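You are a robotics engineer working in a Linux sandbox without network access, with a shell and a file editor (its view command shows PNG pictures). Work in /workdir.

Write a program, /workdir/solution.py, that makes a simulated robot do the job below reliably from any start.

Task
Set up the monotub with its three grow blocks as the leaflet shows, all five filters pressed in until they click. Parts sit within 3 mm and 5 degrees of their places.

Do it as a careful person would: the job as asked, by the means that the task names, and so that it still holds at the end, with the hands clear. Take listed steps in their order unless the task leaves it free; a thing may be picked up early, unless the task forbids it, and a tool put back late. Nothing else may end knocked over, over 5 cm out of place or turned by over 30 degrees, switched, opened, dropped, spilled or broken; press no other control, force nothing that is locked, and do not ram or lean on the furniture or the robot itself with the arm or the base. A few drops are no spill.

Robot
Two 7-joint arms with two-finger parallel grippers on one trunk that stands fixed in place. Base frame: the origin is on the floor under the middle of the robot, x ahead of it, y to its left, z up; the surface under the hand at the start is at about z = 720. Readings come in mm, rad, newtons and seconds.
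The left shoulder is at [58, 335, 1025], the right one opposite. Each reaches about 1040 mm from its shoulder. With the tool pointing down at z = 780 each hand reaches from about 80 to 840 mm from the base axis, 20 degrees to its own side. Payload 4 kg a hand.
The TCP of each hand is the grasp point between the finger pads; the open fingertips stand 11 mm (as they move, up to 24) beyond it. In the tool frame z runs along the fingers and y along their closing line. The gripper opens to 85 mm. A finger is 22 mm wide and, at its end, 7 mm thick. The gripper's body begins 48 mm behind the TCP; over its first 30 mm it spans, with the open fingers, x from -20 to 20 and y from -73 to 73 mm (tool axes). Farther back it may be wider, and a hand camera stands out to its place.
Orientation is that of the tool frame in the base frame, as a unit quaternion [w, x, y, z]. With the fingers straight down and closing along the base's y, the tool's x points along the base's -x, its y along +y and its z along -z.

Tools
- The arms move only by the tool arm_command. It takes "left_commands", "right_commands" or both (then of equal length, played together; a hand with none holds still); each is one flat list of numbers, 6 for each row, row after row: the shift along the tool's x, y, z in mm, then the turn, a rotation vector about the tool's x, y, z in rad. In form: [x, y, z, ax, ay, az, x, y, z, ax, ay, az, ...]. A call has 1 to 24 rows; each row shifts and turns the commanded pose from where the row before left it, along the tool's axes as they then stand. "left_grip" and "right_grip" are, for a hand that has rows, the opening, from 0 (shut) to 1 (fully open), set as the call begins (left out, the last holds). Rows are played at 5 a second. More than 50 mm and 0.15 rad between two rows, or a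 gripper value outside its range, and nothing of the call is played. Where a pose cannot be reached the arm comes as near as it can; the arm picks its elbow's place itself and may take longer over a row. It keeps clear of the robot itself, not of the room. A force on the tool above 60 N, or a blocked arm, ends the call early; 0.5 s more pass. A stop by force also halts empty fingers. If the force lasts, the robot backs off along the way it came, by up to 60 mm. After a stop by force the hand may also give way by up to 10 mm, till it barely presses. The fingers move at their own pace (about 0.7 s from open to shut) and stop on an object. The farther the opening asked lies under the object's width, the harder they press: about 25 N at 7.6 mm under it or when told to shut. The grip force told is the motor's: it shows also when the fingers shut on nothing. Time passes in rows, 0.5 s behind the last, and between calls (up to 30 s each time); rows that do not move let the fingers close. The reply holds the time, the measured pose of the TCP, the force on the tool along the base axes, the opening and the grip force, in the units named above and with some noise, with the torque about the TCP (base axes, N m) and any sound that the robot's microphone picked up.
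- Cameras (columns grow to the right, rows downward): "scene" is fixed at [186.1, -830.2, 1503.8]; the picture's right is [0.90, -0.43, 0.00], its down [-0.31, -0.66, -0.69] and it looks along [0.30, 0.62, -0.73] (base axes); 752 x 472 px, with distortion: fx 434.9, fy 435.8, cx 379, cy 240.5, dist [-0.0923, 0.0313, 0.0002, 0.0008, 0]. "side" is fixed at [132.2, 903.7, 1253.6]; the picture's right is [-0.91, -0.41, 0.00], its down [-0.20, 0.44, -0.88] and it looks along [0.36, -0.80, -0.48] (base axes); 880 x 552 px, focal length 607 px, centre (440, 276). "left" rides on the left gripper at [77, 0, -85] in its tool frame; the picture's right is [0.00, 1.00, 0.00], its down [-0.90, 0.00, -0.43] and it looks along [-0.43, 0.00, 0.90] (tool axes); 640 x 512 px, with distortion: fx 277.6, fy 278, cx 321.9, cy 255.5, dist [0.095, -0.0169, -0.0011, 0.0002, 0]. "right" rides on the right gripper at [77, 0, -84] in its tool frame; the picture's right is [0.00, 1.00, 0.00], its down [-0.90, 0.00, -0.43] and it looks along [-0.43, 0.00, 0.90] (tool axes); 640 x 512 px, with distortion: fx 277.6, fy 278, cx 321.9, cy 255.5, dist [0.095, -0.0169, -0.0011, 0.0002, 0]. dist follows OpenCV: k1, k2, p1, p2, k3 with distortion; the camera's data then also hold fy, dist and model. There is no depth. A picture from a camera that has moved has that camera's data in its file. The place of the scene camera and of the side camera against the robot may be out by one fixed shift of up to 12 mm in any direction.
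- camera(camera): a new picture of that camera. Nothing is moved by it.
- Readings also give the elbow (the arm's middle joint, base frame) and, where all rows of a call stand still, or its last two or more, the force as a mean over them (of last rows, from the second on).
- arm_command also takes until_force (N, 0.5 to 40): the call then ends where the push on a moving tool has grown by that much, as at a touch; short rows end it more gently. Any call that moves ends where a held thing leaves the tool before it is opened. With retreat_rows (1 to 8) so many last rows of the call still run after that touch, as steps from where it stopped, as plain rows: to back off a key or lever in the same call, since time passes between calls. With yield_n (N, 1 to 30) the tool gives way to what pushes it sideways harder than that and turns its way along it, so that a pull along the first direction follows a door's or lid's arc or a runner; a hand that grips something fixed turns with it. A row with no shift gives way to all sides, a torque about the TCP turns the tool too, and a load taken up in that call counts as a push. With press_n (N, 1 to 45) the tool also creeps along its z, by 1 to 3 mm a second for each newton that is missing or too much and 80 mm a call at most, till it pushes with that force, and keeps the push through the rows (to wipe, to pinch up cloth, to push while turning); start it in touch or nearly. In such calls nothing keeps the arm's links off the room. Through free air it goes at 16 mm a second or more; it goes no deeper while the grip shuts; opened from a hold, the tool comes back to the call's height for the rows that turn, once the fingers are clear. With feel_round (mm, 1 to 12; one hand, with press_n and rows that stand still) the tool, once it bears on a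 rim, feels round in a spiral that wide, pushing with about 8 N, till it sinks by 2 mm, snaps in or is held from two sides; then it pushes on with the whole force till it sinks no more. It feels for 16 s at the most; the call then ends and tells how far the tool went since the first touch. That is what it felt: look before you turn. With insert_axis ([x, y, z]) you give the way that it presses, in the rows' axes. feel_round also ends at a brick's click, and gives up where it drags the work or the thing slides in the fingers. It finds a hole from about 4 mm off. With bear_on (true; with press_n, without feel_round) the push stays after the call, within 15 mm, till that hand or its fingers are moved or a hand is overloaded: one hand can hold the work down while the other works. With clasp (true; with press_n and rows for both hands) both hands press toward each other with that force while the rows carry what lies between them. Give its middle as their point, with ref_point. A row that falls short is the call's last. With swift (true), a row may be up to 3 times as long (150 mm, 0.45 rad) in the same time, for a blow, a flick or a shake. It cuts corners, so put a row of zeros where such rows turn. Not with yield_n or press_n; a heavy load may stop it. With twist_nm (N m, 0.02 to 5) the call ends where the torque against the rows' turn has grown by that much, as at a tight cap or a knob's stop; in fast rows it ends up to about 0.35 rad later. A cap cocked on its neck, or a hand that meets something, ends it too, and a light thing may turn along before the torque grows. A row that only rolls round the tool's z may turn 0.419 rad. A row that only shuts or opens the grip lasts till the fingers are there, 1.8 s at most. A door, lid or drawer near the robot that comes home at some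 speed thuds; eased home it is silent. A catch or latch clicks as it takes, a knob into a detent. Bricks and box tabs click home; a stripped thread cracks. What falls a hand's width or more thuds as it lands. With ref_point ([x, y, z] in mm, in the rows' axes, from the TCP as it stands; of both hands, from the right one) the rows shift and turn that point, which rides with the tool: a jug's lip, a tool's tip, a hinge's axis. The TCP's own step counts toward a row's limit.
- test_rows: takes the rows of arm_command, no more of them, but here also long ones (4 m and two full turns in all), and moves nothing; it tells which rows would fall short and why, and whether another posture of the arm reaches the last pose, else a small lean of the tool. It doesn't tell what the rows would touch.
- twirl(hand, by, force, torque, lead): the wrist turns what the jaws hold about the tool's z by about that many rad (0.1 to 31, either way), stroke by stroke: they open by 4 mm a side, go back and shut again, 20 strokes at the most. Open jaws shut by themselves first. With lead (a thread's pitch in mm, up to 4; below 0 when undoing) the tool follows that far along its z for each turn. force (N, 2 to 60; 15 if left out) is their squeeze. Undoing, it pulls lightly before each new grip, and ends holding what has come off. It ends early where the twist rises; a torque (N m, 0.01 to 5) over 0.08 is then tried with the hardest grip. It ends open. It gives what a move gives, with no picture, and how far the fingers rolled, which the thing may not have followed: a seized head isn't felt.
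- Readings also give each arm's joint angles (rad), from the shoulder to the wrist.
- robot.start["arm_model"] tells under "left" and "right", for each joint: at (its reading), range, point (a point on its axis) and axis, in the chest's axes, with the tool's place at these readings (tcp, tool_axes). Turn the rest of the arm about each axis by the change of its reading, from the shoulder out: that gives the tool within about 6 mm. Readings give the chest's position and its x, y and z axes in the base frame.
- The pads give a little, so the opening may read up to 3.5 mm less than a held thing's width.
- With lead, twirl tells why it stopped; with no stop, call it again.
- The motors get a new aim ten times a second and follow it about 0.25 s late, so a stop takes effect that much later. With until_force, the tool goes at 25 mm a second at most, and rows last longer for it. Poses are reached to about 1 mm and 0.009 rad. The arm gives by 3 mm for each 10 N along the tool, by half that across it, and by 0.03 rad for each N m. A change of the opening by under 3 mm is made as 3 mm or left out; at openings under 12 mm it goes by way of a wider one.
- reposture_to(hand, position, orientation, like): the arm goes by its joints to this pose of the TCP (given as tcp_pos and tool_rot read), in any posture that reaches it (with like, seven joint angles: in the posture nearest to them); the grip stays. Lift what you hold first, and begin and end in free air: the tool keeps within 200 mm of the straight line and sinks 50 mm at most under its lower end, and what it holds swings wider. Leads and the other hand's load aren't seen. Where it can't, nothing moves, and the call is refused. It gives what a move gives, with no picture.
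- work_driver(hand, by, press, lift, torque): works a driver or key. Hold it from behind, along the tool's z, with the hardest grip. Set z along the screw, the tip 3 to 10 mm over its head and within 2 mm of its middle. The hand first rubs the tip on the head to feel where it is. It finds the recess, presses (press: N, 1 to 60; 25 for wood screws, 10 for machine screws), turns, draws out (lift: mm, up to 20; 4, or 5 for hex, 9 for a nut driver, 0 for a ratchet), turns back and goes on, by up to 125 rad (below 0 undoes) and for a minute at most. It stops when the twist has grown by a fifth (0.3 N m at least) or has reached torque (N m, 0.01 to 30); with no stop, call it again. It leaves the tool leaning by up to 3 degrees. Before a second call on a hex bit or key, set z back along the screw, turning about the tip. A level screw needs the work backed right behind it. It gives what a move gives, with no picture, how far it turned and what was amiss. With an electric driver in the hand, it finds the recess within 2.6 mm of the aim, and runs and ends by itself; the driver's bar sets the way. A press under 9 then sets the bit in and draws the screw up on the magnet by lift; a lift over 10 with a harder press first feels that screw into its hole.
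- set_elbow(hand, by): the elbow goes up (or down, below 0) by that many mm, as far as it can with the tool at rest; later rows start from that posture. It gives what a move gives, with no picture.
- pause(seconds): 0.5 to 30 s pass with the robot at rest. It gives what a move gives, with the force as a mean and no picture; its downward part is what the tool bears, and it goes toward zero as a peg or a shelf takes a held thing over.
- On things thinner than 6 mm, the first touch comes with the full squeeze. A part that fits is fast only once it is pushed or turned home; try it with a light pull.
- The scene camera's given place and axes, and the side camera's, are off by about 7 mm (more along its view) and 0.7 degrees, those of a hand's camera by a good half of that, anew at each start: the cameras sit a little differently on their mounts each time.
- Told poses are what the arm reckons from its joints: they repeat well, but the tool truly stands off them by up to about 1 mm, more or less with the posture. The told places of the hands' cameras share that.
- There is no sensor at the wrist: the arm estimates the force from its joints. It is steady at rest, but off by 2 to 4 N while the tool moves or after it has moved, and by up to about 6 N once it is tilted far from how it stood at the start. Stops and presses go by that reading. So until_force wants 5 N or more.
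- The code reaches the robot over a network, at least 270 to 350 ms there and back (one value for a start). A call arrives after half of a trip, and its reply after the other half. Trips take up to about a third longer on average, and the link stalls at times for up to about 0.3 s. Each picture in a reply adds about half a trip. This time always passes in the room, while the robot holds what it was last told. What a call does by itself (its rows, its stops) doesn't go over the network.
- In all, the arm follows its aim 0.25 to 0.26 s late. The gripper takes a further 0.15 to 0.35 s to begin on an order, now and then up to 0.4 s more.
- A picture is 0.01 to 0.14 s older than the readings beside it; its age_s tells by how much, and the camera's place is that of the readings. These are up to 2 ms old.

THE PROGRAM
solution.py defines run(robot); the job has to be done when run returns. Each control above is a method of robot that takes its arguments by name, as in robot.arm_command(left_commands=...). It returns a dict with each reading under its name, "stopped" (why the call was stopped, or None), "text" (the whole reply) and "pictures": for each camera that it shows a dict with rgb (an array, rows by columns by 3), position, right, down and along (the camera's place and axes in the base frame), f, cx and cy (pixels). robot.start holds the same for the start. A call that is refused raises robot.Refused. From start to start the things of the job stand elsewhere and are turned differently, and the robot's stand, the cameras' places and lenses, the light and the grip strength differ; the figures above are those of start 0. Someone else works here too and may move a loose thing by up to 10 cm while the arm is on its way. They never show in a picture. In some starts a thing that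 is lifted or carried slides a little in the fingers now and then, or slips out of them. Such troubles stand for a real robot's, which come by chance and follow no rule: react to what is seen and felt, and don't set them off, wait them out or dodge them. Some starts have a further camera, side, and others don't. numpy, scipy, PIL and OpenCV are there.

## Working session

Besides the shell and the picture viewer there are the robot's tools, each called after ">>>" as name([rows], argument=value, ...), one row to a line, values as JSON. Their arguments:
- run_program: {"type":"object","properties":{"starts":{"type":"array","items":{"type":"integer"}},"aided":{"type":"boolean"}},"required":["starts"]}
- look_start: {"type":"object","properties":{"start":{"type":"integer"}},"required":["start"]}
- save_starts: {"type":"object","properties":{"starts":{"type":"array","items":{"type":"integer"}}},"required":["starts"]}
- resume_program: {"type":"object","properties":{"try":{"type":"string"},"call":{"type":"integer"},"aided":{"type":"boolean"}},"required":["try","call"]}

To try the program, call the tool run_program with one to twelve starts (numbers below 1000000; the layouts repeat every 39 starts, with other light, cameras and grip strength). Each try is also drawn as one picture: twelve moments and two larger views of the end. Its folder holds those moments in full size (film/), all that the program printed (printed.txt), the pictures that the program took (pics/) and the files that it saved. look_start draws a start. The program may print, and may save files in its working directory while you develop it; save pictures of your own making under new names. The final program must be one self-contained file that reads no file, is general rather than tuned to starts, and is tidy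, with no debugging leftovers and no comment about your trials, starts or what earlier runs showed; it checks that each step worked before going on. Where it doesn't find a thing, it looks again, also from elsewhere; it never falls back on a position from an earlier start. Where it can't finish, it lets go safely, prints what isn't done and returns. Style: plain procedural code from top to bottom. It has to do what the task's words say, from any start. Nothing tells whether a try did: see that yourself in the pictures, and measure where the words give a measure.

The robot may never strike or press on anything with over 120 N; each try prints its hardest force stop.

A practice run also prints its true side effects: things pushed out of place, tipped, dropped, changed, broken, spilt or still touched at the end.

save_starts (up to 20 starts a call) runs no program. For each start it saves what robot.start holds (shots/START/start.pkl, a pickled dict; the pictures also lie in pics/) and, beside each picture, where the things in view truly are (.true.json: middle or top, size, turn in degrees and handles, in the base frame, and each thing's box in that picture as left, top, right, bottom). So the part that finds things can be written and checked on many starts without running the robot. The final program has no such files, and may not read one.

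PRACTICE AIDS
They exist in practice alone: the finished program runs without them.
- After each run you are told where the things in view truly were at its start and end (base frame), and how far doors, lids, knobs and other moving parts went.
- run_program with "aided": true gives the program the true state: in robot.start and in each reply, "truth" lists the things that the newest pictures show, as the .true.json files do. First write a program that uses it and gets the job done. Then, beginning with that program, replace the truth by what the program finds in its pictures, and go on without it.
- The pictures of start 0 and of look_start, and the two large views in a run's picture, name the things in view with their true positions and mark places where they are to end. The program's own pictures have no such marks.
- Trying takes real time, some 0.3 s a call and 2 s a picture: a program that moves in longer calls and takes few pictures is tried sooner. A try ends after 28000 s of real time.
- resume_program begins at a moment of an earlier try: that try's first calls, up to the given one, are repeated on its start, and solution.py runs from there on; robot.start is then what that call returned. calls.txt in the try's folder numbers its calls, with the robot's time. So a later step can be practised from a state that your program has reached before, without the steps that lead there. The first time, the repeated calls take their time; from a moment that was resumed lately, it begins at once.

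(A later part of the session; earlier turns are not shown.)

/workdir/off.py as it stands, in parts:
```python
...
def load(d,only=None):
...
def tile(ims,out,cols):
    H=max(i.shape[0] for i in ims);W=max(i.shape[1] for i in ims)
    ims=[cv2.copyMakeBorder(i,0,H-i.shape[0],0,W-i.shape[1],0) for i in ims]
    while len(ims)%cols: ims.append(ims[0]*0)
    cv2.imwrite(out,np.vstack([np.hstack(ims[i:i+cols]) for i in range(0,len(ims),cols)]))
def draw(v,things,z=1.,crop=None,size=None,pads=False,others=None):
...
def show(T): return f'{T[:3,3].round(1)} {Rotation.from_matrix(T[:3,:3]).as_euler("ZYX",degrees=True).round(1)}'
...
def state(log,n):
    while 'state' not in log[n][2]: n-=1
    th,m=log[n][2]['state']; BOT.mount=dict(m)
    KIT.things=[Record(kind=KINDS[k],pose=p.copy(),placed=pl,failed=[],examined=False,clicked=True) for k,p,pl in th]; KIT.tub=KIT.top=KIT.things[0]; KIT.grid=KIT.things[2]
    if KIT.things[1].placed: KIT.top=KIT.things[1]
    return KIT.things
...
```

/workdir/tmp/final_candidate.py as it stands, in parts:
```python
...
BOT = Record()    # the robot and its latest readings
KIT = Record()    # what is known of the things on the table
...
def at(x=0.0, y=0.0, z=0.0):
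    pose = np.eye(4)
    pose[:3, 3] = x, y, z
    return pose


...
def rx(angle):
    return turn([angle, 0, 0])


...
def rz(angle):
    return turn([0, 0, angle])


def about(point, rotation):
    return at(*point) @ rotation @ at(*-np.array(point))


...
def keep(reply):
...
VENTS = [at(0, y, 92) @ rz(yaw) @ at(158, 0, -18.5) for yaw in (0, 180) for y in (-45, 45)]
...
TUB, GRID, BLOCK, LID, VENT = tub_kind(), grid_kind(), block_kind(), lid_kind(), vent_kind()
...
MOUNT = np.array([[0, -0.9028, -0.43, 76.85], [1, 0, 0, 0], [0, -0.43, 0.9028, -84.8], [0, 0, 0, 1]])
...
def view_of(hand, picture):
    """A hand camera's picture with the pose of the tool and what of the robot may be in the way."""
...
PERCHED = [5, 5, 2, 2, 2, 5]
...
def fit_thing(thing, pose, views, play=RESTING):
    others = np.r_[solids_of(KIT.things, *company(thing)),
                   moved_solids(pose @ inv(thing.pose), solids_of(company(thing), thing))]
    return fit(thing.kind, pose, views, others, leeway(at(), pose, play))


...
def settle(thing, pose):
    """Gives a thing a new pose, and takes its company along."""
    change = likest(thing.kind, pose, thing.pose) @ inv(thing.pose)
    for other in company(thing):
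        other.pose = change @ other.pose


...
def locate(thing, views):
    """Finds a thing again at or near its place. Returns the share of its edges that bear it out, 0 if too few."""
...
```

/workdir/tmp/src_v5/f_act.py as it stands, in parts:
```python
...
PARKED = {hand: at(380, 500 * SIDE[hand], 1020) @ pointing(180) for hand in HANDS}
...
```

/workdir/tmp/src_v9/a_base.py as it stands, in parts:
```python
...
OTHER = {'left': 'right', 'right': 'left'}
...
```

View /workdir/tmp/v.png

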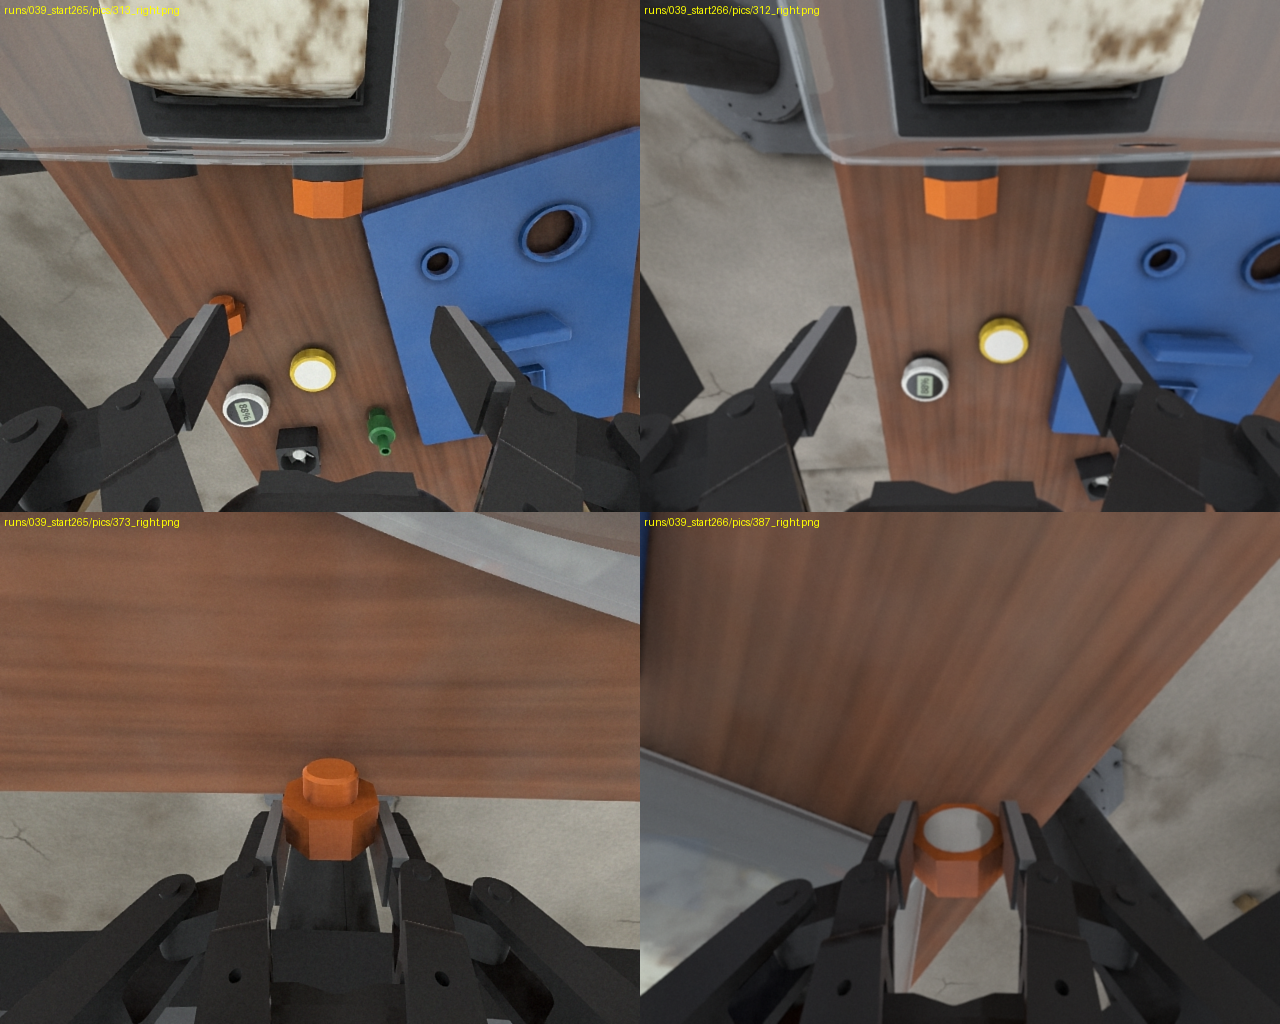

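```bash
cd /workdir && grep -h '#D$' src/*.py | grep -v '^ *note(' ; cat off.py; sed -n '/^# ---.* pictures/,/^# ---.* searching by colour/p' src/c_vision.py
```

```text
"""offline helpers"""
import sys, os, glob, pickle, json, time
import numpy as np, cv2
src=''.join(open(f).read() for f in sorted(glob.glob('/workdir/src/*.py')))
exec(compile(src,'src','exec'))
np.set_printoptions(precision=2,suppress=True,linewidth=220)
def note(*a): print(*a)
def reset(start):
    BOT.tool={}; BOT.heard=''; BOT.gain={h:np.ones(3) for h in HANDS}; BOT.mount={h:MOUNT.copy() for h in HANDS}; keep(start)
def load(d,only=None):
    log=pickle.load(open(d+'/log.pkl','rb')); reset(log[0][2])
    files={c:sorted(glob.glob(f'{d}/pics/*_{c}.png')) for c in HANDS}; idx={c:0 for c in HANDS}; out=[]; truth={}
    for n,(name,kw,r) in enumerate(log):
        if 'left_tcp_pos' in r: keep(r)
        for c,p in r['pictures'].items():
            if c not in HANDS or idx[c]>=len(files[c]): continue
            f=files[c][idx[c]]; idx[c]+=1
            if only is not None and n not in only: continue
            p=dict(p,rgb=cv2.imread(f)[:,:,::-1]); v=view_of(c,p); v.file=f; v.call=n; v.truth=r.get('truth'); v.reply=BOT.reply; out.append(v)
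    return out,log
NAMES={'monotub':TUB,'drain grid':GRID,'grow block':BLOCK,'monotub lid':LID,'vent filter':VENT,'mist nozzle':NOZZLE,'humidity gauge':GAUGE,'air fan':FAN,'fan filter':CAP}
def layout(s):
    T={}
    for f in glob.glob(f'/workdir/shots/{s%39}/pics/*.true.json'):
        for t in json.load(open(f))['things']:
            if t['name'] in NAMES: T[(t['name'],tuple(t['centre']))]=t
    return list(T.values())
def tile(ims,out,cols):
    H=max(i.shape[0] for i in ims);W=max(i.shape[1] for i in ims)
    ims=[cv2.copyMakeBorder(i,0,H-i.shape[0],0,W-i.shape[1],0) for i in ims]
    while len(ims)%cols: ims.append(ims[0]*0)
    cv2.imwrite(out,np.vstack([np.hstack(ims[i:i+cols]) for i in range(0,len(ims),cols)]))
def draw(v,things,z=1.,crop=None,size=None,pads=False,others=None):
    sets=[seen_edges(v,t.kind,t.pose,solids_of(others or things,t)) for t in things]+([moved_edges(v.tool,PAD_STRIPS)] if pads else [])
    E=np.concatenate(sets); im=np.clip(v.image[:,:,::-1]*1.15,0,255).astype(np.uint8); lo=np.zeros(2); hi=np.array([640,512.])
    if len(E):
        uv=project(v,E[:,0]); o,w,_=compare(v,E,1.5)
        if crop: lo=np.maximum(uv.min(0)-crop,0); hi=np.minimum(uv.max(0)+crop,hi); z=size/max(hi-lo)
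    im=cv2.warpAffine(im,np.array([[z,0,-lo[0]*z],[0,z,-lo[1]*z]]),tuple(((hi-lo)*z).astype(int)),flags=cv2.INTER_CUBIC)
    if len(E):
        for q,ww in zip(uv,w): cv2.circle(im,tuple(np.round((q-lo)*z*8).astype(int)),9,(0,255,0) if ww>0.2 else (0,0,255),-1,cv2.LINE_AA,3)
    return im
def show(T): return f'{T[:3,3].round(1)} {Rotation.from_matrix(T[:3,:3]).as_euler("ZYX",degrees=True).round(1)}'
def truth_pose(t):
    k=NAMES[t['name']]; c=t['centre']
    return at(c[0],c[1],t['foot_top_z'][0])@rz(t['yaw'])
def match(kind,pose,T):
    c=[t for t in T if NAMES[t['name']] is kind]
    t=min(c,key=lambda t:norm(np.array(t['centre'][:2])-pose[:2,3])); P=truth_pose(t)
    per=kind.period or 1e-6
    return pose[:3,3]-P[:3,3],(heading(pose[:3,0])-t['yaw']+per/2)%per-per/2
KINDS={k.name:k for k in NAMES.values()}
def state(log,n):
    while 'state' not in log[n][2]: n-=1
    th,m=log[n][2]['state']; BOT.mount=dict(m)
    KIT.things=[Record(kind=KINDS[k],pose=p.copy(),placed=pl,failed=[],examined=False,clicked=True) for k,p,pl in th]; KIT.tub=KIT.top=KIT.things[0]; KIT.grid=KIT.things[2]
    if KIT.things[1].placed: KIT.top=KIT.things[1]
    return KIT.things
def overlay(d,calls,out='tmp/a.png',cols=2,z=1.2):
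    views,log=load(d,set(calls)); ims=[]
    for v in views:
        th=state(log,min(v.call+1,len(log)-1)); ims.append(draw(v,[t for t in th if t.pose[2,3]>0],z))
    tile(ims,out,cols)
def tail(d,pat='',skip='search|survey'):
    import re
    for l in open(d+'/log.txt'):
        if re.search(pat,l) and not re.search(skip,l): print(l.rstrip()[:170])
# ---------------------------------------------------------------- pictures

MOUNT = np.array([[0, -0.9028, -0.43, 76.85], [1, 0, 0, 0], [0, -0.43, 0.9028, -84.8], [0, 0, 0, 1]])
WOOD = np.array([140.0, 99.0, 80.0])    # the table's colour, which sets the white balance


def arm_solids(hand):
    """The gripper and the forearm of an arm as it stands."""
    tool, elbow = BOT.tool[hand], np.array(BOT.reply[hand + '_elbow'])
    along = unit(wrist_of(tool) - elbow)
    forearm = at(*elbow) @ rz(heading(along)) @ ry(angle_of(along[2]))
    return np.r_[moved_solids(tool, gripper_solids(width_of(hand))),
                 moved_solids(forearm, [drum(55, -50, FOREARM + 50)])]


def view_of(hand, picture):
    """A hand camera's picture with the pose of the tool and what of the robot may be in the way."""
    axes = np.array([picture['right'], picture['down'], picture['along']]).T
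    BOT.tool[hand][:3, :3] = Rotation.from_matrix(axes @ MOUNT[:3, :3].T).as_matrix()
    image = cv2.GaussianBlur(picture['rgb'].astype(np.float32), (0, 0), 0.6)
    some = image[::4, ::4].reshape(-1, 3) + 2
    red, green = np.log(some[:, :2] / some[:, 2:]).T
    wood = (red > 0.3) & (red < 0.85) & (green > 0.15 * red) & (green < 0.55 * red) & (some[:, 0] > 70)
    if wood.mean() > 0.04:
        BOT.gain[hand] = WOOD / np.median(some[wood], axis=0)
    lens = np.array([[picture['f'], 0, picture['cx']], [0, picture['fy'], picture['cy']], [0, 0, 1]])
    own = moved_solids(BOT.tool[hand], gripper_solids(width_of(hand) - 1)[:-1])
    return Record(hand=hand, tool=BOT.tool[hand].copy(), lens=lens, dist=np.array(picture['dist'], float),
                  image=image * np.float32(BOT.gain[hand]), robot=np.r_[own, arm_solids(OTHER[hand])], masks={})


def look(hand):
    return view_of(hand, BOT.robot.camera(camera=hand)['pictures'][hand])


def camera_of(view):
    return view.tool @ BOT.mount[view.hand]


def project(view, points):
    """The pixels of points; far outside the picture for those that are not before the camera."""
    local = carry(inv(camera_of(view)), points)
    x, y = np.moveaxis(np.clip(local[..., :2] / np.maximum(local[..., 2:], 1e-3), -1.3, 1.3), -1, 0)
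    k1, k2, p1, p2, k3 = view.dist
    r = x * x + y * y
    gain = 1 + r * (k1 + r * (k2 + r * k3))
    bent = np.stack([x * gain + 2 * p1 * x * y + p2 * (r + 2 * x * x),
                     y * gain + 2 * p2 * x * y + p1 * (r + 2 * y * y)], axis=-1)
    return bent * view.lens.diagonal()[:2] + view.lens[:2, 2]


def sample(image, pixels, method=cv2.INTER_LINEAR):
    return cv2.remap(image, pixels.astype(np.float32), None, method)


def masks_of(view):
    """Where the picture has each of the kit's colours, thin lines, and a view clear of the robot, from 0 to 255."""
    if not view.masks:
        r, g, b = np.moveaxis(view.image + 2, -1, 0)
        red, green = np.log(r / b), np.log(g / b)
        grey = (np.abs(red - 0.05) < 0.3) & (np.abs(green) < 0.25)
        bright = np.log(g)
        slope = np.hypot(cv2.Sobel(bright, -1, 1, 0), cv2.Sobel(bright, -1, 0, 1))
        masks = {'blue': red < -0.35, 'green': g > 1.2 * np.maximum(r, b), 'grey': grey,
                 'orange': (red > np.interp(r, (155, 190), (0.88, 0.58))) & (green < 0.6 * red) & (r > 60),
                 'yellow': (green > 0.4) & (green > 0.7 * red) & (r > g),
                 'dark': (g < 85) & (np.abs(red) < 0.28), 'white': grey & (g > 150),
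                 'cream': (green > 0.58 * red - 0.05) & (red > -0.08) & (g > 125 - 200 * np.clip(red, 0, 0.3)),
                 'line': np.clip(slope / 0.5, 0, 1)}
        view.masks = {name: np.uint8(255 * mask) for name, mask in masks.items()}
        height, width = g.shape
        pixels = np.mgrid[3.5:height:8, 3.5:width:8][::-1].reshape(2, -1).T
        rays = cv2.undistortPoints(pixels[:, None].copy(), view.lens, view.dist)[:, 0]
        camera = camera_of(view)
        hidden = screened(carry(camera, np.c_[rays, np.ones(len(rays))] * 700), camera[:3, 3], view.robot)
        clear = cv2.erode(np.uint8(255 * ~hidden).reshape(-1, (width + 4) // 8), np.ones((3, 3)))
        view.masks['clear'] = cv2.resize(clear, (width, height))
    return view.masks


def masked(view, name, pixels):
    """A mask of a view at some pixels, from 0 to 1."""
    return sample(masks_of(view)[name], pixels) / np.float32(255)


# ---------------------------------------------------------------- fitting edges

def edge_offsets(view, pixels, across, reach):
    """For each pixel how far across its edge the picture's own edge lies, and how strong that is."""
    steps = np.arange(-reach - 1, reach + 1.01, 0.5)
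    lines = pixels[:, None] + steps[:, None] * across[:, None]
    along = across[:, None, ::-1] * [1, -1]
    colours = sum(sample(view.image, lines + k * along, cv2.INTER_CUBIC) for k in (-1, 0, 1)) / 3
    slope = norm(colours[:, 2:] - colours[:, :-2], axis=2)
    before, here, after = slope[:, :-2], slope[:, 1:-1], slope[:, 2:]
    peaks = (here > before) * (here >= after) * np.sqrt(here) * np.exp(-(steps[2:-2] / reach) ** 2)
    best = np.arange(len(peaks)), peaks.argmax(axis=1)
    bend = np.minimum(before[best] - 2 * here[best] + after[best], -1e-6)
    found = peaks[best] > 0
    return (steps[2:-2][best[1]] + (before[best] - after[best]) / bend / 4) * found, here[best] * found


def showing(view, edges, solids):
    """Which samples of the edges the view shows."""
    eye = camera_of(view)[:3, 3]
    sight = eye - edges[:, 0]
    pixels = project(view, edges[:, 0])
    shown = ((edges[:, 2] * sight).sum(axis=1) > 0) != ((edges[:, 3] * sight).sum(axis=1) > 0)
    shown &= ((pixels > 5) & (pixels < np.array(view.image.shape[1::-1]) - 6)).all(axis=1)
    shown[shown] = ~screened(edges[shown, 0], eye, solids)
    return shown


def compare(view, edges, reach):
    """Sets edges against the picture: offsets (pixels), their weights, and how they change per mm."""
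    points, tangents = edges[:, 0], edges[:, 1]
    pixels = project(view, points)
    across = unit(project(view, points + 0.1 * tangents) - pixels)[:, ::-1] * [1, -1]
    aside = unit(np.cross(tangents, camera_of(view)[:3, 3] - points))
    slopes = aside * ((project(view, points + 0.1 * aside) - pixels) * across).sum(axis=1, keepdims=True) * 10
    offsets, strengths = edge_offsets(view, pixels, across, reach)
    return offsets, np.clip(strengths / 12, 0, 1) ** 2 / (1 + (offsets / (0.3 * reach)) ** 2), slopes


def levers(points, slopes, pose):
    """How the offsets change with a shift and a turn of the pose along its own axes."""
    turns = np.radians(np.cross(points - pose[:3, 3], slopes))
    return np.c_[slopes @ pose[:3, :3], turns @ pose[:3, :3]]


def nudged(pose, change):
    return pose @ at(*change[:3]) @ turn(change[3:])


def leeway(frame, pose, play):
    """The stiffness that holds a pose whose play is given along and about the axes of a frame."""
    axes = np.kron(np.eye(2), frame[:3, :3].T @ pose[:3, :3])
    return axes.T @ np.diag(1 / np.square(play)) @ axes


def seen_edges(view, kind, pose, others):
    """The edges of a part at a pose that a view shows, with the solids of other things about."""
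    edges = moved_edges(pose, kind.edges)
    own = moved_solids(pose, kind.solids[5:] if kind is TUB else kind.solids)
    return edges[showing(view, edges, np.r_[view.robot, own, others])]


def fit(kind, pose, views, others, stiffness, reaches=(7, 5, 4, 3, 2.5, 2, 2, 1.5)):
    """Moves a pose till the part's edges lie on those of the pictures.

    Returns the pose, the share of its visible edges that the pictures bear out, and their number.
    """
    middle = at(*kind.middle)
    frame, change = pose @ middle, np.zeros(6)
    for turn_no, reach in enumerate(reaches):
        if turn_no % 3 == 0:
            pose = nudged(frame, change) @ inv(middle)
            shown = [(view, moved_edges(inv(pose @ middle), seen_edges(view, kind, pose, others))) for view in views]
        here, normal, pull, borne = nudged(frame, change), stiffness.copy(), -stiffness @ change, [[]]
        for view, edges in shown:
            if len(edges):
                edges = moved_edges(here, edges)
                offsets, weights, slopes = compare(view, edges, reach)
                lever = levers(edges[:, 0], slopes, here)
                normal += lever.T @ (lever * weights[:, None])
                pull += lever.T @ (weights * offsets)
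                borne.append(weights * (1 + (offsets / (0.3 * reach)) ** 2) * (np.abs(offsets) < 0.9))
        change += np.linalg.solve(normal, pull)
    borne = np.concatenate(borne)
    return Record(pose=nudged(frame, change) @ inv(middle), share=borne.sum() / (len(borne) + 4), count=len(borne))


# ---------------------------------------------------------------- searching by colour
```

```bash
cd /workdir && sed -n '/the parts/,$p' src/b_shapes.py | grep -n -A14 "^VENT\|^def kind_of\|^def part" | head -80; grep -h "SITS vent" runs/03[0-8]*/log.txt runs/040*/log.txt | awk '{print $(NF-1)}' | sort -n | uniq -c | head -30
```

```text
6:VENTS = [at(0, y, 92) @ rz(yaw) @ at(158, 0, -18.5) for yaw in (0, 180) for y in (-45, 45)]
7-POCKETS = (0, 82.5, -82.5)
8-GAUGE_HOLE, NOZZLE_HOLE, FAN_HOLE = (-88, 42), (-88, -50), (85, 0)
9-
10-
11-def slab(x, y, middle=(0, 0)):
12-    return lambda points: (np.abs(points - middle) - (x, y)).max(axis=-1)
13-
14-
15-def disc(radius, middle=(0, 0)):
16-    return lambda points: norm(points - middle, axis=-1) - radius
17-
18-
19-def band(plan, half):
20-    return lambda points: np.abs(plan(points)) - half
--
27:def kind_of(name, period, edges, solids, patches, sure=0.62, likenesses=None):
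28-    edges = np.concatenate(edges)
29-    return Record(name=name, period=period, edges=edges, solids=np.array(solids), patches=patches, sure=sure,
30-                  likenesses=likenesses or [rz(yaw) for yaw in range(0, 360, period or 15)],
31-                  radius=norm(edges[:, 0, :2], axis=1).max(), middle=UP * edges[:, 0, 2].max() / 2)
32-
33-
34-def tub_kind():
35-    rim = rectangle(145, 100, 12, 8)
36-    edges = [loop(rim, 0, 129.1, TOP), loop(rim, -2.7, 129, TOP)]
37-    solids = [box(145, 100, 0, 4)]
38-    for side in (-1, 1):
39-        solids += [box(1.5, 100, 0, 130, (143.5 * side, 0)), box(145, 1.5, 0, 130, (0, 98.5 * side))]
40-    for vent in VENTS:
41-        axis = vent @ at(-158, 0, 18.5) @ ry(90)
      1 0.49
      1 0.59
      2 0.7
      2 0.74
      1 0.75
      2 0.76
      1 0.77
      3 0.78
      4 0.79
      3 0.8
      8 0.81
      6 0.82
      9 0.83
      5 0.84
      6 0.85
      6 0.86
      7 0.87
     11 0.88
      8 0.89
      1 0.9
      1 0.91
      4 0.92
      6 0.93
     82 0.95
```

```bash
cd /workdir && grep -B3 "SITS vent" runs/040_start265/log.txt runs/040_start266/log.txt | cut -c1-170 | grep -v pressed | cut -d/ -f2-; sed -n '/^def vent_kind/,/^def /p;/^VENT = /,+6p' src/b_shapes.py; grep -B6 -A6 "SITS vent.* 0.[45]9 " runs/03[0-8]*/log.txt | cut -c1-190
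```

```text
040_start265/log.txt-149 t335 entered (1.1 0.4 0.4 | 0.4 0.0 -0.2) [3.  6.6 1.3]
040_start265/log.txt-180 t379 locate tub (0.0 -0.6 0.0 | -0.0 -0.0 0.1) 0.72 146
040_start265/log.txt:180 t379 SITS vent filter (-0.1 -0.2 0.7 | -0.1 0.4 0.1) 0.89 32
--
040_start265/log.txt-231 t471 locate tub (0.8 0.1 0.0 | -0.0 -0.0 -0.1) 0.75 158
040_start265/log.txt-231 t471 trim left 0.19 0.77 165
040_start265/log.txt:231 t471 SITS vent filter (-1.3 0.2 1.6 | 0.1 1.8 0.1) 0.86 40
--
040_start265/log.txt-277 t563 locate tub (-3.0 -0.2 0.0 | -0.0 0.0 0.1) 0.8 163
040_start265/log.txt-277 t563 trim right 0.25 0.8 164
040_start265/log.txt:277 t563 SITS vent filter (-1.4 -0.1 1.4 | 0.1 1.9 -0.0) 0.81 39
--
040_start265/log.txt-297 t608 entered (1.8 -0.2 -0.1 | 0.1 -0.3 -0.3) [-3.1 -1.7  0.2]
040_start265/log.txt-320 t642 locate tub (-0.1 0.0 0.0 | -0.0 0.0 0.2) 0.55 185
040_start265/log.txt:320 t642 SITS vent filter (1.6 0.0 0.4 | 0.1 -2.2 0.1) 0.8 36
--
040_start266/log.txt-143 t324 entered (2.3 0.1 0.4 | 0.1 -0.4 0.1) [-0.3  3.2 -1. ]
040_start266/log.txt-171 t366 locate tub (0.9 -1.0 0.0 | -0.0 -0.0 0.0) 0.8 75
040_start266/log.txt:171 t366 SITS vent filter (0.8 0.2 0.4 | 0.2 -0.4 0.1) 0.95 70
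--
040_start266/log.txt-192 t425 entered (1.2 -0.3 0.1 | -0.3 -0.3 -0.0) [ 0.5 -0.3 -0.6]
040_start266/log.txt-219 t464 locate tub (-0.0 -0.6 0.0 | -0.0 0.0 0.2) 0.64 135
040_start266/log.txt:219 t464 SITS vent filter (1.2 0.1 0.7 | 0.1 -0.5 -0.0) 0.95 70
--
040_start266/log.txt-265 t557 locate tub (0.3 -1.9 -0.0 | 0.0 -0.0 0.2) 0.73 163
040_start266/log.txt-265 t557 trim left -0.27 0.73 164
040_start266/log.txt:265 t557 SITS vent filter (-0.3 -0.1 0.7 | -0.4 0.3 -0.3) 0.83 42
--
040_start266/log.txt-309 t642 locate tub (-0.1 -0.1 0.0 | 0.0 0.0 -0.1) 0.74 167
040_start266/log.txt-309 t642 trim right 0.16 0.76 167
040_start266/log.txt:309 t642 SITS vent filter (-0.2 -0.3 1.5 | -0.2 -0.1 -0.1) 0.76 43
def vent_kind():
    head = sides(spokes(8), [18.5] * 8, [6.7] * 8, 3.3)
    edges = profile(head, [(-9, -3.85), (0, -3.85), (0, 14.3), (-9, 14.3)]) + [flanks(20, -3, 13, 8)]
    edges += profile(circle(32), [(0, -15), (9.3, -15), (11.1, -13.2), (11.1, 0)])
    edges += [flanks(11.1, -13, -5), loop(circle(32), 14.5, 14.5, TOP)]
    axis = at(z=18.5) @ ry(90)
    return kind_of('vent filter', 360, [moved_edges(axis, edge) for edge in edges],
                   moved_solids(axis, [drum(18.5, -3.85, 14.3, count=8), drum(10.8, -14.5, 0)]),
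                   [('orange', [13, 24], union(slab(9, 18.5, (5.2, 0)), slab(9, 10, (-6, 0))))],
                   likenesses=[about(axis[:3, 3], rx(roll)) for roll in range(0, 360, 45)])


def nozzle_kind():
runs/033_start245/log.txt-294 t626 trim right 0.2 0.89 233
runs/033_start245/log.txt-297 t633 locate tub (0.7 -0.5 -0.0 | -0.0 0.0 -0.0) 0.67 199
runs/033_start245/log.txt-297 t633 in hand vent filter (0.1 0.0 -0.1 | 0.0 -0.2 0.1) 0.85 53
runs/033_start245/log.txt-301 t644 entered (1.5 0.0 -0.6 | -0.1 -0.0 0.3) [-0.6  3.3  1.1]
runs/033_start245/log.txt-310 t655 pressed 9 snap [array([-6.4, 16.5,  5.1]), array([  4.1, -15.5,   2. ])]
runs/033_start245/log.txt-323 t678 locate tub (-1.3 2.4 0.0 | 0.0 -0.0 0.1) 0.68 178
runs/033_start245/log.txt:323 t678 SITS vent filter (2.2 2.0 -2.5 | -0.1 -2.7 -0.3) 0.49 47
runs/033_start245/log.txt-323 t678 SETBACK the vent filter is not where it was put
runs/033_start245/log.txt-340 t707 locate tub (-0.3 -2.0 0.0 | 0.0 0.0 -0.1) 0.8 789
runs/033_start245/log.txt-340 t707 locate lid (-0.3 0.3 -0.0 | 0.0 0.0 0.1) 0.91 670
runs/033_start245/log.txt-340 t707 locate mist nozzle (-0.2 0.1 -0.0 | -0.0 -0.0 0.9) 0.88 236
runs/033_start245/log.txt-340 t707 locate humidity gauge (-0.0 -0.1 0.0 | 0.0 -0.0 -0.5) 0.97 270
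runs/033_start245/log.txt-340 t707 locate fan (-0.1 -0.2 -0.0 | 0.0 0.0 -0.2) 0.91 201
--
runs/038_start256/log.txt-274 t596 locate tub (-0.7 -1.4 -0.0 | -0.0 0.0 -0.1) 0.72 200
runs/038_start256/log.txt-274 t596 in hand vent filter (0.0 -0.0 0.0 | -0.1 -0.1 -0.1) 0.88 53
runs/038_start256/log.txt-278 t607 entered (0.7 0.7 -0.2 | -0.1 0.1 -0.0) [-1.   2.8 -0.5]
runs/038_start256/log.txt-286 t617 pressed 8 snap [array([-16.6,   4.5,   5.1]), array([13.3,  0. ,  1.5])]
runs/038_start256/log.txt-299 t640 locate tub (-0.3 0.6 0.0 | -0.0 0.0 0.7) 0.8 178
runs/038_start256/log.txt-299 t640 trim right 0.27 0.78 179
runs/038_start256/log.txt:299 t640 SITS vent filter (0.8 -0.3 0.9 | -0.1 -1.8 -0.5) 0.59 44
runs/038_start256/log.txt-301 t643 locate tub (0.4 -0.1 -0.0 | -0.0 0.0 -0.2) 0.88 431
runs/038_start256/log.txt-301 t643 trim right -0.39 0.88 431
runs/038_start256/log.txt-301 t643 CONTENT drain grid (-0.7 0.0 4.0 | 0.0 0.0 0.1)
runs/038_start256/log.txt-301 t643 CONTENT grow block (-82.5 0.2 12.0 | -0.0 0.0 -0.1)
runs/038_start256/log.txt-301 t643 CONTENT grow block (81.6 -0.4 12.0 | -0.0 -0.0 -0.1)
runs/038_start256/log.txt-301 t643 CONTENT grow block (-0.0 -0.8 12.0 | -0.0 0.0 0.1)
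```

```bash
cd /workdir && export OPENBLAS_NUM_THREADS=1 && cat > tmp/vent39.py <<'EOF'
exec(open('/workdir/off.py').read())
ims=[]
for s,call,pic,tub in ((265,277,'313_right',(577,-37,-107)),(266,309,'312_right',(551,0,-90))):
    views,log=load(f'runs/040_start{s}',{call})
    th=state(log,call+1); v0=views[0]
    j=json.load(open(f'runs/039_start{s}/pics/{pic}.json')); j['rgb']=cv2.imread(f'runs/039_start{s}/pics/{pic}.png')[:,:,::-1]
    cam=np.eye(4); cam[:3,:3]=np.array([j['right'],j['down'],j['along']]).T; cam[:3,3]=j['position']
    keep(log[call][2]); BOT.tool['right']=cam@inv(MOUNT)
    v=view_of('right',j)
    settle(KIT.tub,at(tub[0],tub[1],720)@rz(tub[2]))
    print(s,'tub',show(KIT.tub.pose)); locate(KIT.tub,[v]); print(show(KIT.tub.pose))
    seat=min((KIT.tub.pose@x for x in VENTS),key=lambda p:norm(p[:2,3]-cam[:2,3]))
    thing=min([t for t in th if t.kind is VENT],key=lambda t:norm(t.pose[:3,3]-seat[:3,3]))
    thing.placed=False
    for roll in range(-22,23,11):
        pose=seat@about((0,0,18.5),rx(roll)); thing.pose=pose
        r=fit_thing(thing,pose,[v],PERCHED); print(roll,show(inv(seat)@r.pose),round(r.share,2),r.count)
        if roll==0:
            thing.pose=r.pose; ims.append(draw(v,[thing],crop=40,size=500,others=th))
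    ims.append(draw(v,[t for t in th if t.placed],1))
tile(ims,'tmp/a.png',2)
EOF
python3 tmp/vent39.py
```

```text
Traceback (most recent call last):
  File "/workdir/tmp/vent39.py", line 8, in <module>
    keep(log[call][2]); BOT.tool['right']=cam@inv(MOUNT)
    ~~~~^^^^^^^^^^^^^^
  File "src", line 178, in keep
KeyError: 'left_tool_rot'
```

View /workdir/tmp/a.png

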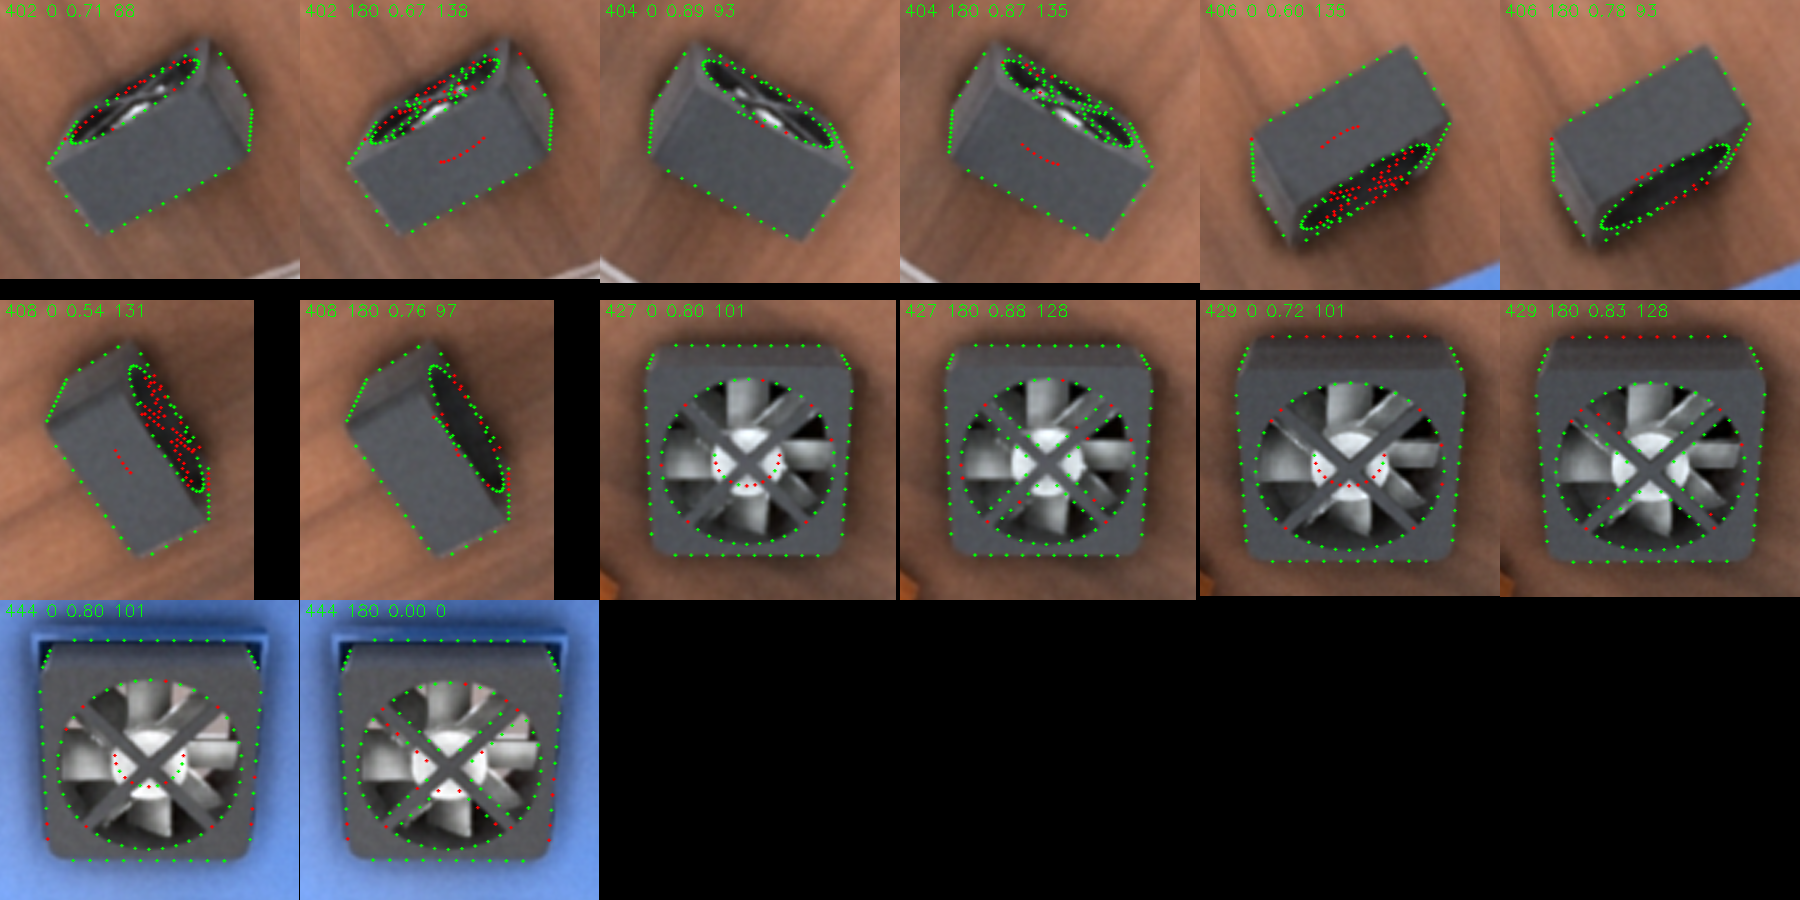

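```bash
cd /workdir && export OPENBLAS_NUM_THREADS=1 && sed -i 's/keep(log\[call\]\[2\]);/keep(v0.reply);/' tmp/vent39.py && python3 tmp/vent39.py
```

```text
265 tub [577. -37. 720.] [73.  0.  0.]
locate tub [-3.3  0.9 -0. ] [0.3 0.  0. ] 0.47 169
search tub None
[575.1 -39.8 720. ] [73.3  0.   0. ]
-22 [-0.6 -9.8  1.9] [ -0.8  -0.  -22. ] 0.5 43
-11 [-0.6 -4.8  0.4] [ -1.   -0.1 -11. ] 0.43 44
0 [-0.6 -0.3  0.5] [-1.4  0.4  0.1] 0.41 43
11 [-0.5  0.6  1.2] [-0.5  0.2 10.6] 0.62 43
22 [-0.4  4.   1.8] [-0.7 -0.  22. ] 0.48 43
266 tub [551.  -0. 720.] [90.  0.  0.]
locate tub [-0.3  0.4 -0. ] [-0.2 -0.   0. ] 0.45 159
search tub None
[550.7  -0.3 720. ] [89.8 -0.   0. ]
-22 [ 0.  -7.2  0.6] [  0.2  -1.1 -22. ] 0.53 41
-11 [-0.  -4.2  0.9] [ -0.2  -1.1 -10.6] 0.59 42
0 [ 0.  -0.2  0.6] [ 0.1 -1.1  0. ] 0.5 42
11 [-0.   3.8  1. ] [ 0.3 -1.  10.5] 0.58 41
22 [-0.   6.6  0.9] [ 0.3 -1.  22. ] 0.53 41
```

View /workdir/tmp/a.png

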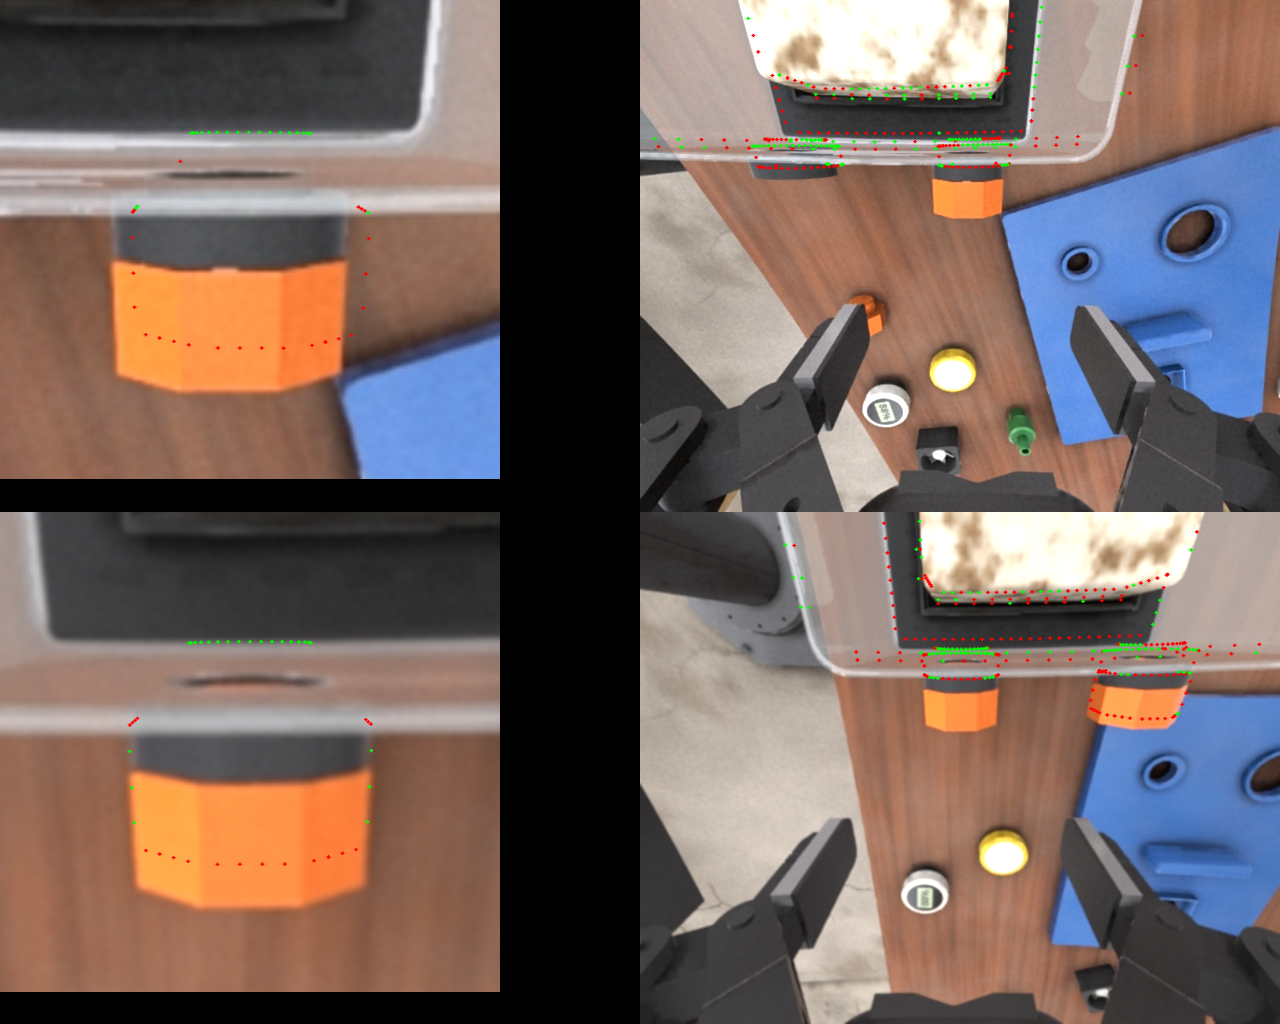

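```bash
cd /workdir && export OPENBLAS_NUM_THREADS=1 && cat > tmp/vent39b.py <<'EOF'
exec(open('/workdir/off.py').read())
def picview(run,pic,reply):
    hand=pic.split('_')[1]
    j=json.load(open(f'{run}/pics/{pic}.json')); j['rgb']=cv2.imread(f'{run}/pics/{pic}.png')[:,:,::-1]
    cam=np.eye(4); cam[:3,:3]=np.array([j['right'],j['down'],j['along']]).T; cam[:3,3]=j['position']
    keep(reply); BOT.tool[hand]=cam@inv(MOUNT); BOT.tool[OTHER[hand]]=PARKED[OTHER[hand]].copy()
    return view_of(hand,j)
if __name__=='__main__':
  for s,call,pics,tub in ((265,277,['274_right','277_left','280_right','313_right','328_left','330_right','359_left','362_right','388_left'],(577,-37,-107)),(266,309,['274_right','276_left','280_right','312_right','328_left','330_right','374_left','378_right','403_left'],(551,0,-90))):
    views,log=load(f'runs/040_start{s}',{call})
    th=state(log,call+1); v0=views[0]
    for pic in pics:
        v=picview(f'runs/039_start{s}',pic,v0.reply)
        base=at(tub[0],tub[1],720)@rz(tub[2]); settle(KIT.tub,base); base=KIT.tub.pose
        fits=[fit_thing(KIT.tub,base@at(x,y),[v]) for x in range(-12,13,3) for y in (-3,0,3)]
        r=max(fits,key=lambda r:r.share); print(s,pic,show(r.pose),round(r.share,2),r.count)
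EOF
python3 tmp/vent39b.py; sed -n 280,313p runs/039_start266/calls.txt | tr '\n' ';'; sed -n '/moving the arms/,$p' src/a_base.py | sed -n '/^def keep/,$p'; sed -n 1,52p src/f_act.py
```

```text
265 274_right [573.6 -38.6 720. ] [71.9  0.   0. ] 0.79 189
265 277_left [574.1 -38.8 720. ] [71.7 -0.   0. ] 0.81 220
265 280_right [573.5 -38.3 720. ] [72.3 -0.   0. ] 0.61 196
265 313_right [572.3 -44.9 720. ] [72.5  0.   0. ] 0.79 164
265 328_left [573.3 -45.1 720. ] [72.3  0.   0. ] 0.82 261
265 330_right [574.8 -37.8 720. ] [72.3  0.  -0. ] 0.87 296
265 359_left [573.2 -44.7 720. ] [72.1 -0.   0. ] 0.77 219
265 362_right [572.2 -44.8 720. ] [72.5  0.  -0. ] 0.68 181
265 388_left [576.5 -36.4 720. ] [72.7 -0.  -0. ] 0.86 447
266 274_right [552.4   0.2 720. ] [89.8  0.  -0. ] 0.67 171
266 276_left [551.    0.6 720. ] [89.8  0.  -0. ] 0.72 210
266 280_right [551.6   0.2 720. ] [89.9  0.  -0. ] 0.63 173
266 312_right [550.4  -6.2 720. ] [89.9  0.   0. ] 0.59 169
266 328_left [549.5  -6.3 720. ] [89.9  0.   0. ] 0.79 280
266 330_right [550.3  -6.2 720. ] [89.8 -0.   0. ] 0.95 271
266 374_left [549.8  -6.  720. ] [89.9  0.  -0. ] 0.7 211
266 378_right [550.5  -5.9 720. ] [89.9  0.   0. ] 0.52 277
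266 403_left [549.8  -1.2 720. ] [89.7 -0.  -0. ] 0.9 450
280 583.2 s camera;281 585.4 s arm_command;282 585.8 s camera;283 586.4 s camera;284 589.6 s arm_command;285 590.0 s camera;286 590.6 s camera;287 594.4 s arm_command;288 594.8 s camera;289 598.9 s arm_command;290 599.2 s camera;291 617.3 s arm_command;292 617.6 s camera;293 621.7 s arm_command;294 622.1 s camera;295 626.5 s arm_command;296 626.9 s camera;297 632.8 s arm_command;298 633.2 s camera;299 641.1 s arm_command;300 641.4 s camera;301 645.5 s arm_command;302 645.9 s camera;303 650.0 s arm_command;304 650.4 s camera;305 656.0 s arm_command;306 656.3 s camera;307 663.7 s arm_command;308 667.9 s arm_command;309 668.3 s camera;310 673.1 s arm_command;311 673.6 s camera;312 677.7 s arm_command;313 678.1 s camera;def keep(reply):
    BOT.reply = reply
    BOT.heard += str(reply.get('heard') or '')
    for hand in HANDS:
        w, x, y, z = reply[hand + '_tool_rot']
        BOT.tool[hand] = at(*reply[hand + '_tcp_pos'])
        BOT.tool[hand][:3, :3] = Rotation.from_quat([x, y, z, w]).as_matrix()


def width_of(hand):
    return BOT.reply[hand + '_grip_width']


def force_on(hand):
    return np.array(BOT.reply[hand + '_contact_force'])


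def send(rows, rest, opening=None, **options):
    """Sends rows for each hand named, and then some that stand still. Tells whether they ran to their end."""
    count = max(len(some) for some in rows.values()) + rest
    if opening is not None:
        options.update({hand + '_grip': float(np.clip(opening / OPEN, 0, 1)) for hand in rows})
    for first in range(0, count, 24):
        for hand, some in rows.items():
            some = (some + [[0.0] * 6] * count)[first:min(first + 24, count)]
            options[hand + '_commands'] = [float(value) for row in some for value in row]
        try:
            keep(BOT.robot.arm_command(**options))
        except BOT.robot.Refused as refusal:
            raise Setback(f'a move was refused: {refusal}')
        if BOT.reply['stopped']:
            note('stopped', BOT.reply['stopped'][:90], {h: (show(BOT.tool[h]), force_on(h)) for h in rows})  #D
            return False
    return True


def move(ways, step=40.0, rest=1, **options):
    """Moves each hand named in ways through its poses. Tells whether the move ran to its end."""
    return send({hand: rows_along(path_through(hand, poses, step)) for hand, poses in ways.items()}, rest, **options)


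def nudge(shifts):
    """Shifts the aim of each hand named in shifts, also where it bears on something."""
    send({hand: [[*(shift @ BOT.tool[hand][:3, :3]), 0, 0, 0]] for hand, shift in shifts.items()}, 1)


def set_grip(hand, opening):
    """Opens or shuts a hand where it is. Returns the opening that it comes to."""
    send({hand: []}, 3, opening)
    return width_of(hand)


def viewpoint(place, yaw, pitch):
    """The tool pose that puts the hand's camera at a place."""
    return at(*place) @ pointing(yaw, pitch) @ at(-77, 0, 85)


# ---------------------------------------------------------------- getting about

def follow(hand):
    """Lets what a hand holds go along with it, and checks that it is still held."""
    thing = BOT.held[hand]
    if thing:
        thing.pose = BOT.tool[hand] @ inv(thing.grip)
        if width_of(hand) < thing.width - 4 or 'left the tool' in str(BOT.reply['stopped']):
            BOT.held[hand] = None
            lose(thing)
            expect(False, f'the {thing.kind.name} slipped out of the fingers')


def go(hand, *poses, **options):
    ended = move({hand: poses}, **options)
    follow(hand)
    return ended


def creep(hand, *poses, step=5.0, force=8):
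    """Moves slowly and stops at a touch. Tells whether the hand got to the last pose."""
    go(hand, *poses, step=step, until_force=force)
    return apart(BOT.tool[hand], poses[-1])[0] < 3


def close_in(hand, pose):
    """Corrects the place of a hand that is nearly at a pose till it is there."""
    for _ in range(4):
        distance, angle = apart(BOT.tool[hand], pose)
        if distance < 0.7 and angle < 0.4:
            return
        go(hand, pose, step=3)


def load_of(hand):
    """Points of what a hand holds, in the tool frame."""
    thing = BOT.held[hand]
    return carry(inv(thing.grip), thing.kind.edges[:, 0]) if thing else np.zeros((0, 3))


def drawn_out(hand, tool):
    """Where a hand goes from a pose to come clear of what it is at."""
    way = plan_exit(tool, tool, width_of(hand), carry(tool, load_of(hand)))
    return shifted(tool, EXIT * (way.outward if way else way_out(tool)))


def rise(hand, height):
    """Draws a hand out along its fingers and then straight up to a height."""
    clear = drawn_out(hand, BOT.tool[hand])
    go(hand, clear, step=15)
    go(hand, raised(clear, max(height - clear[2, 3], 0)))
```

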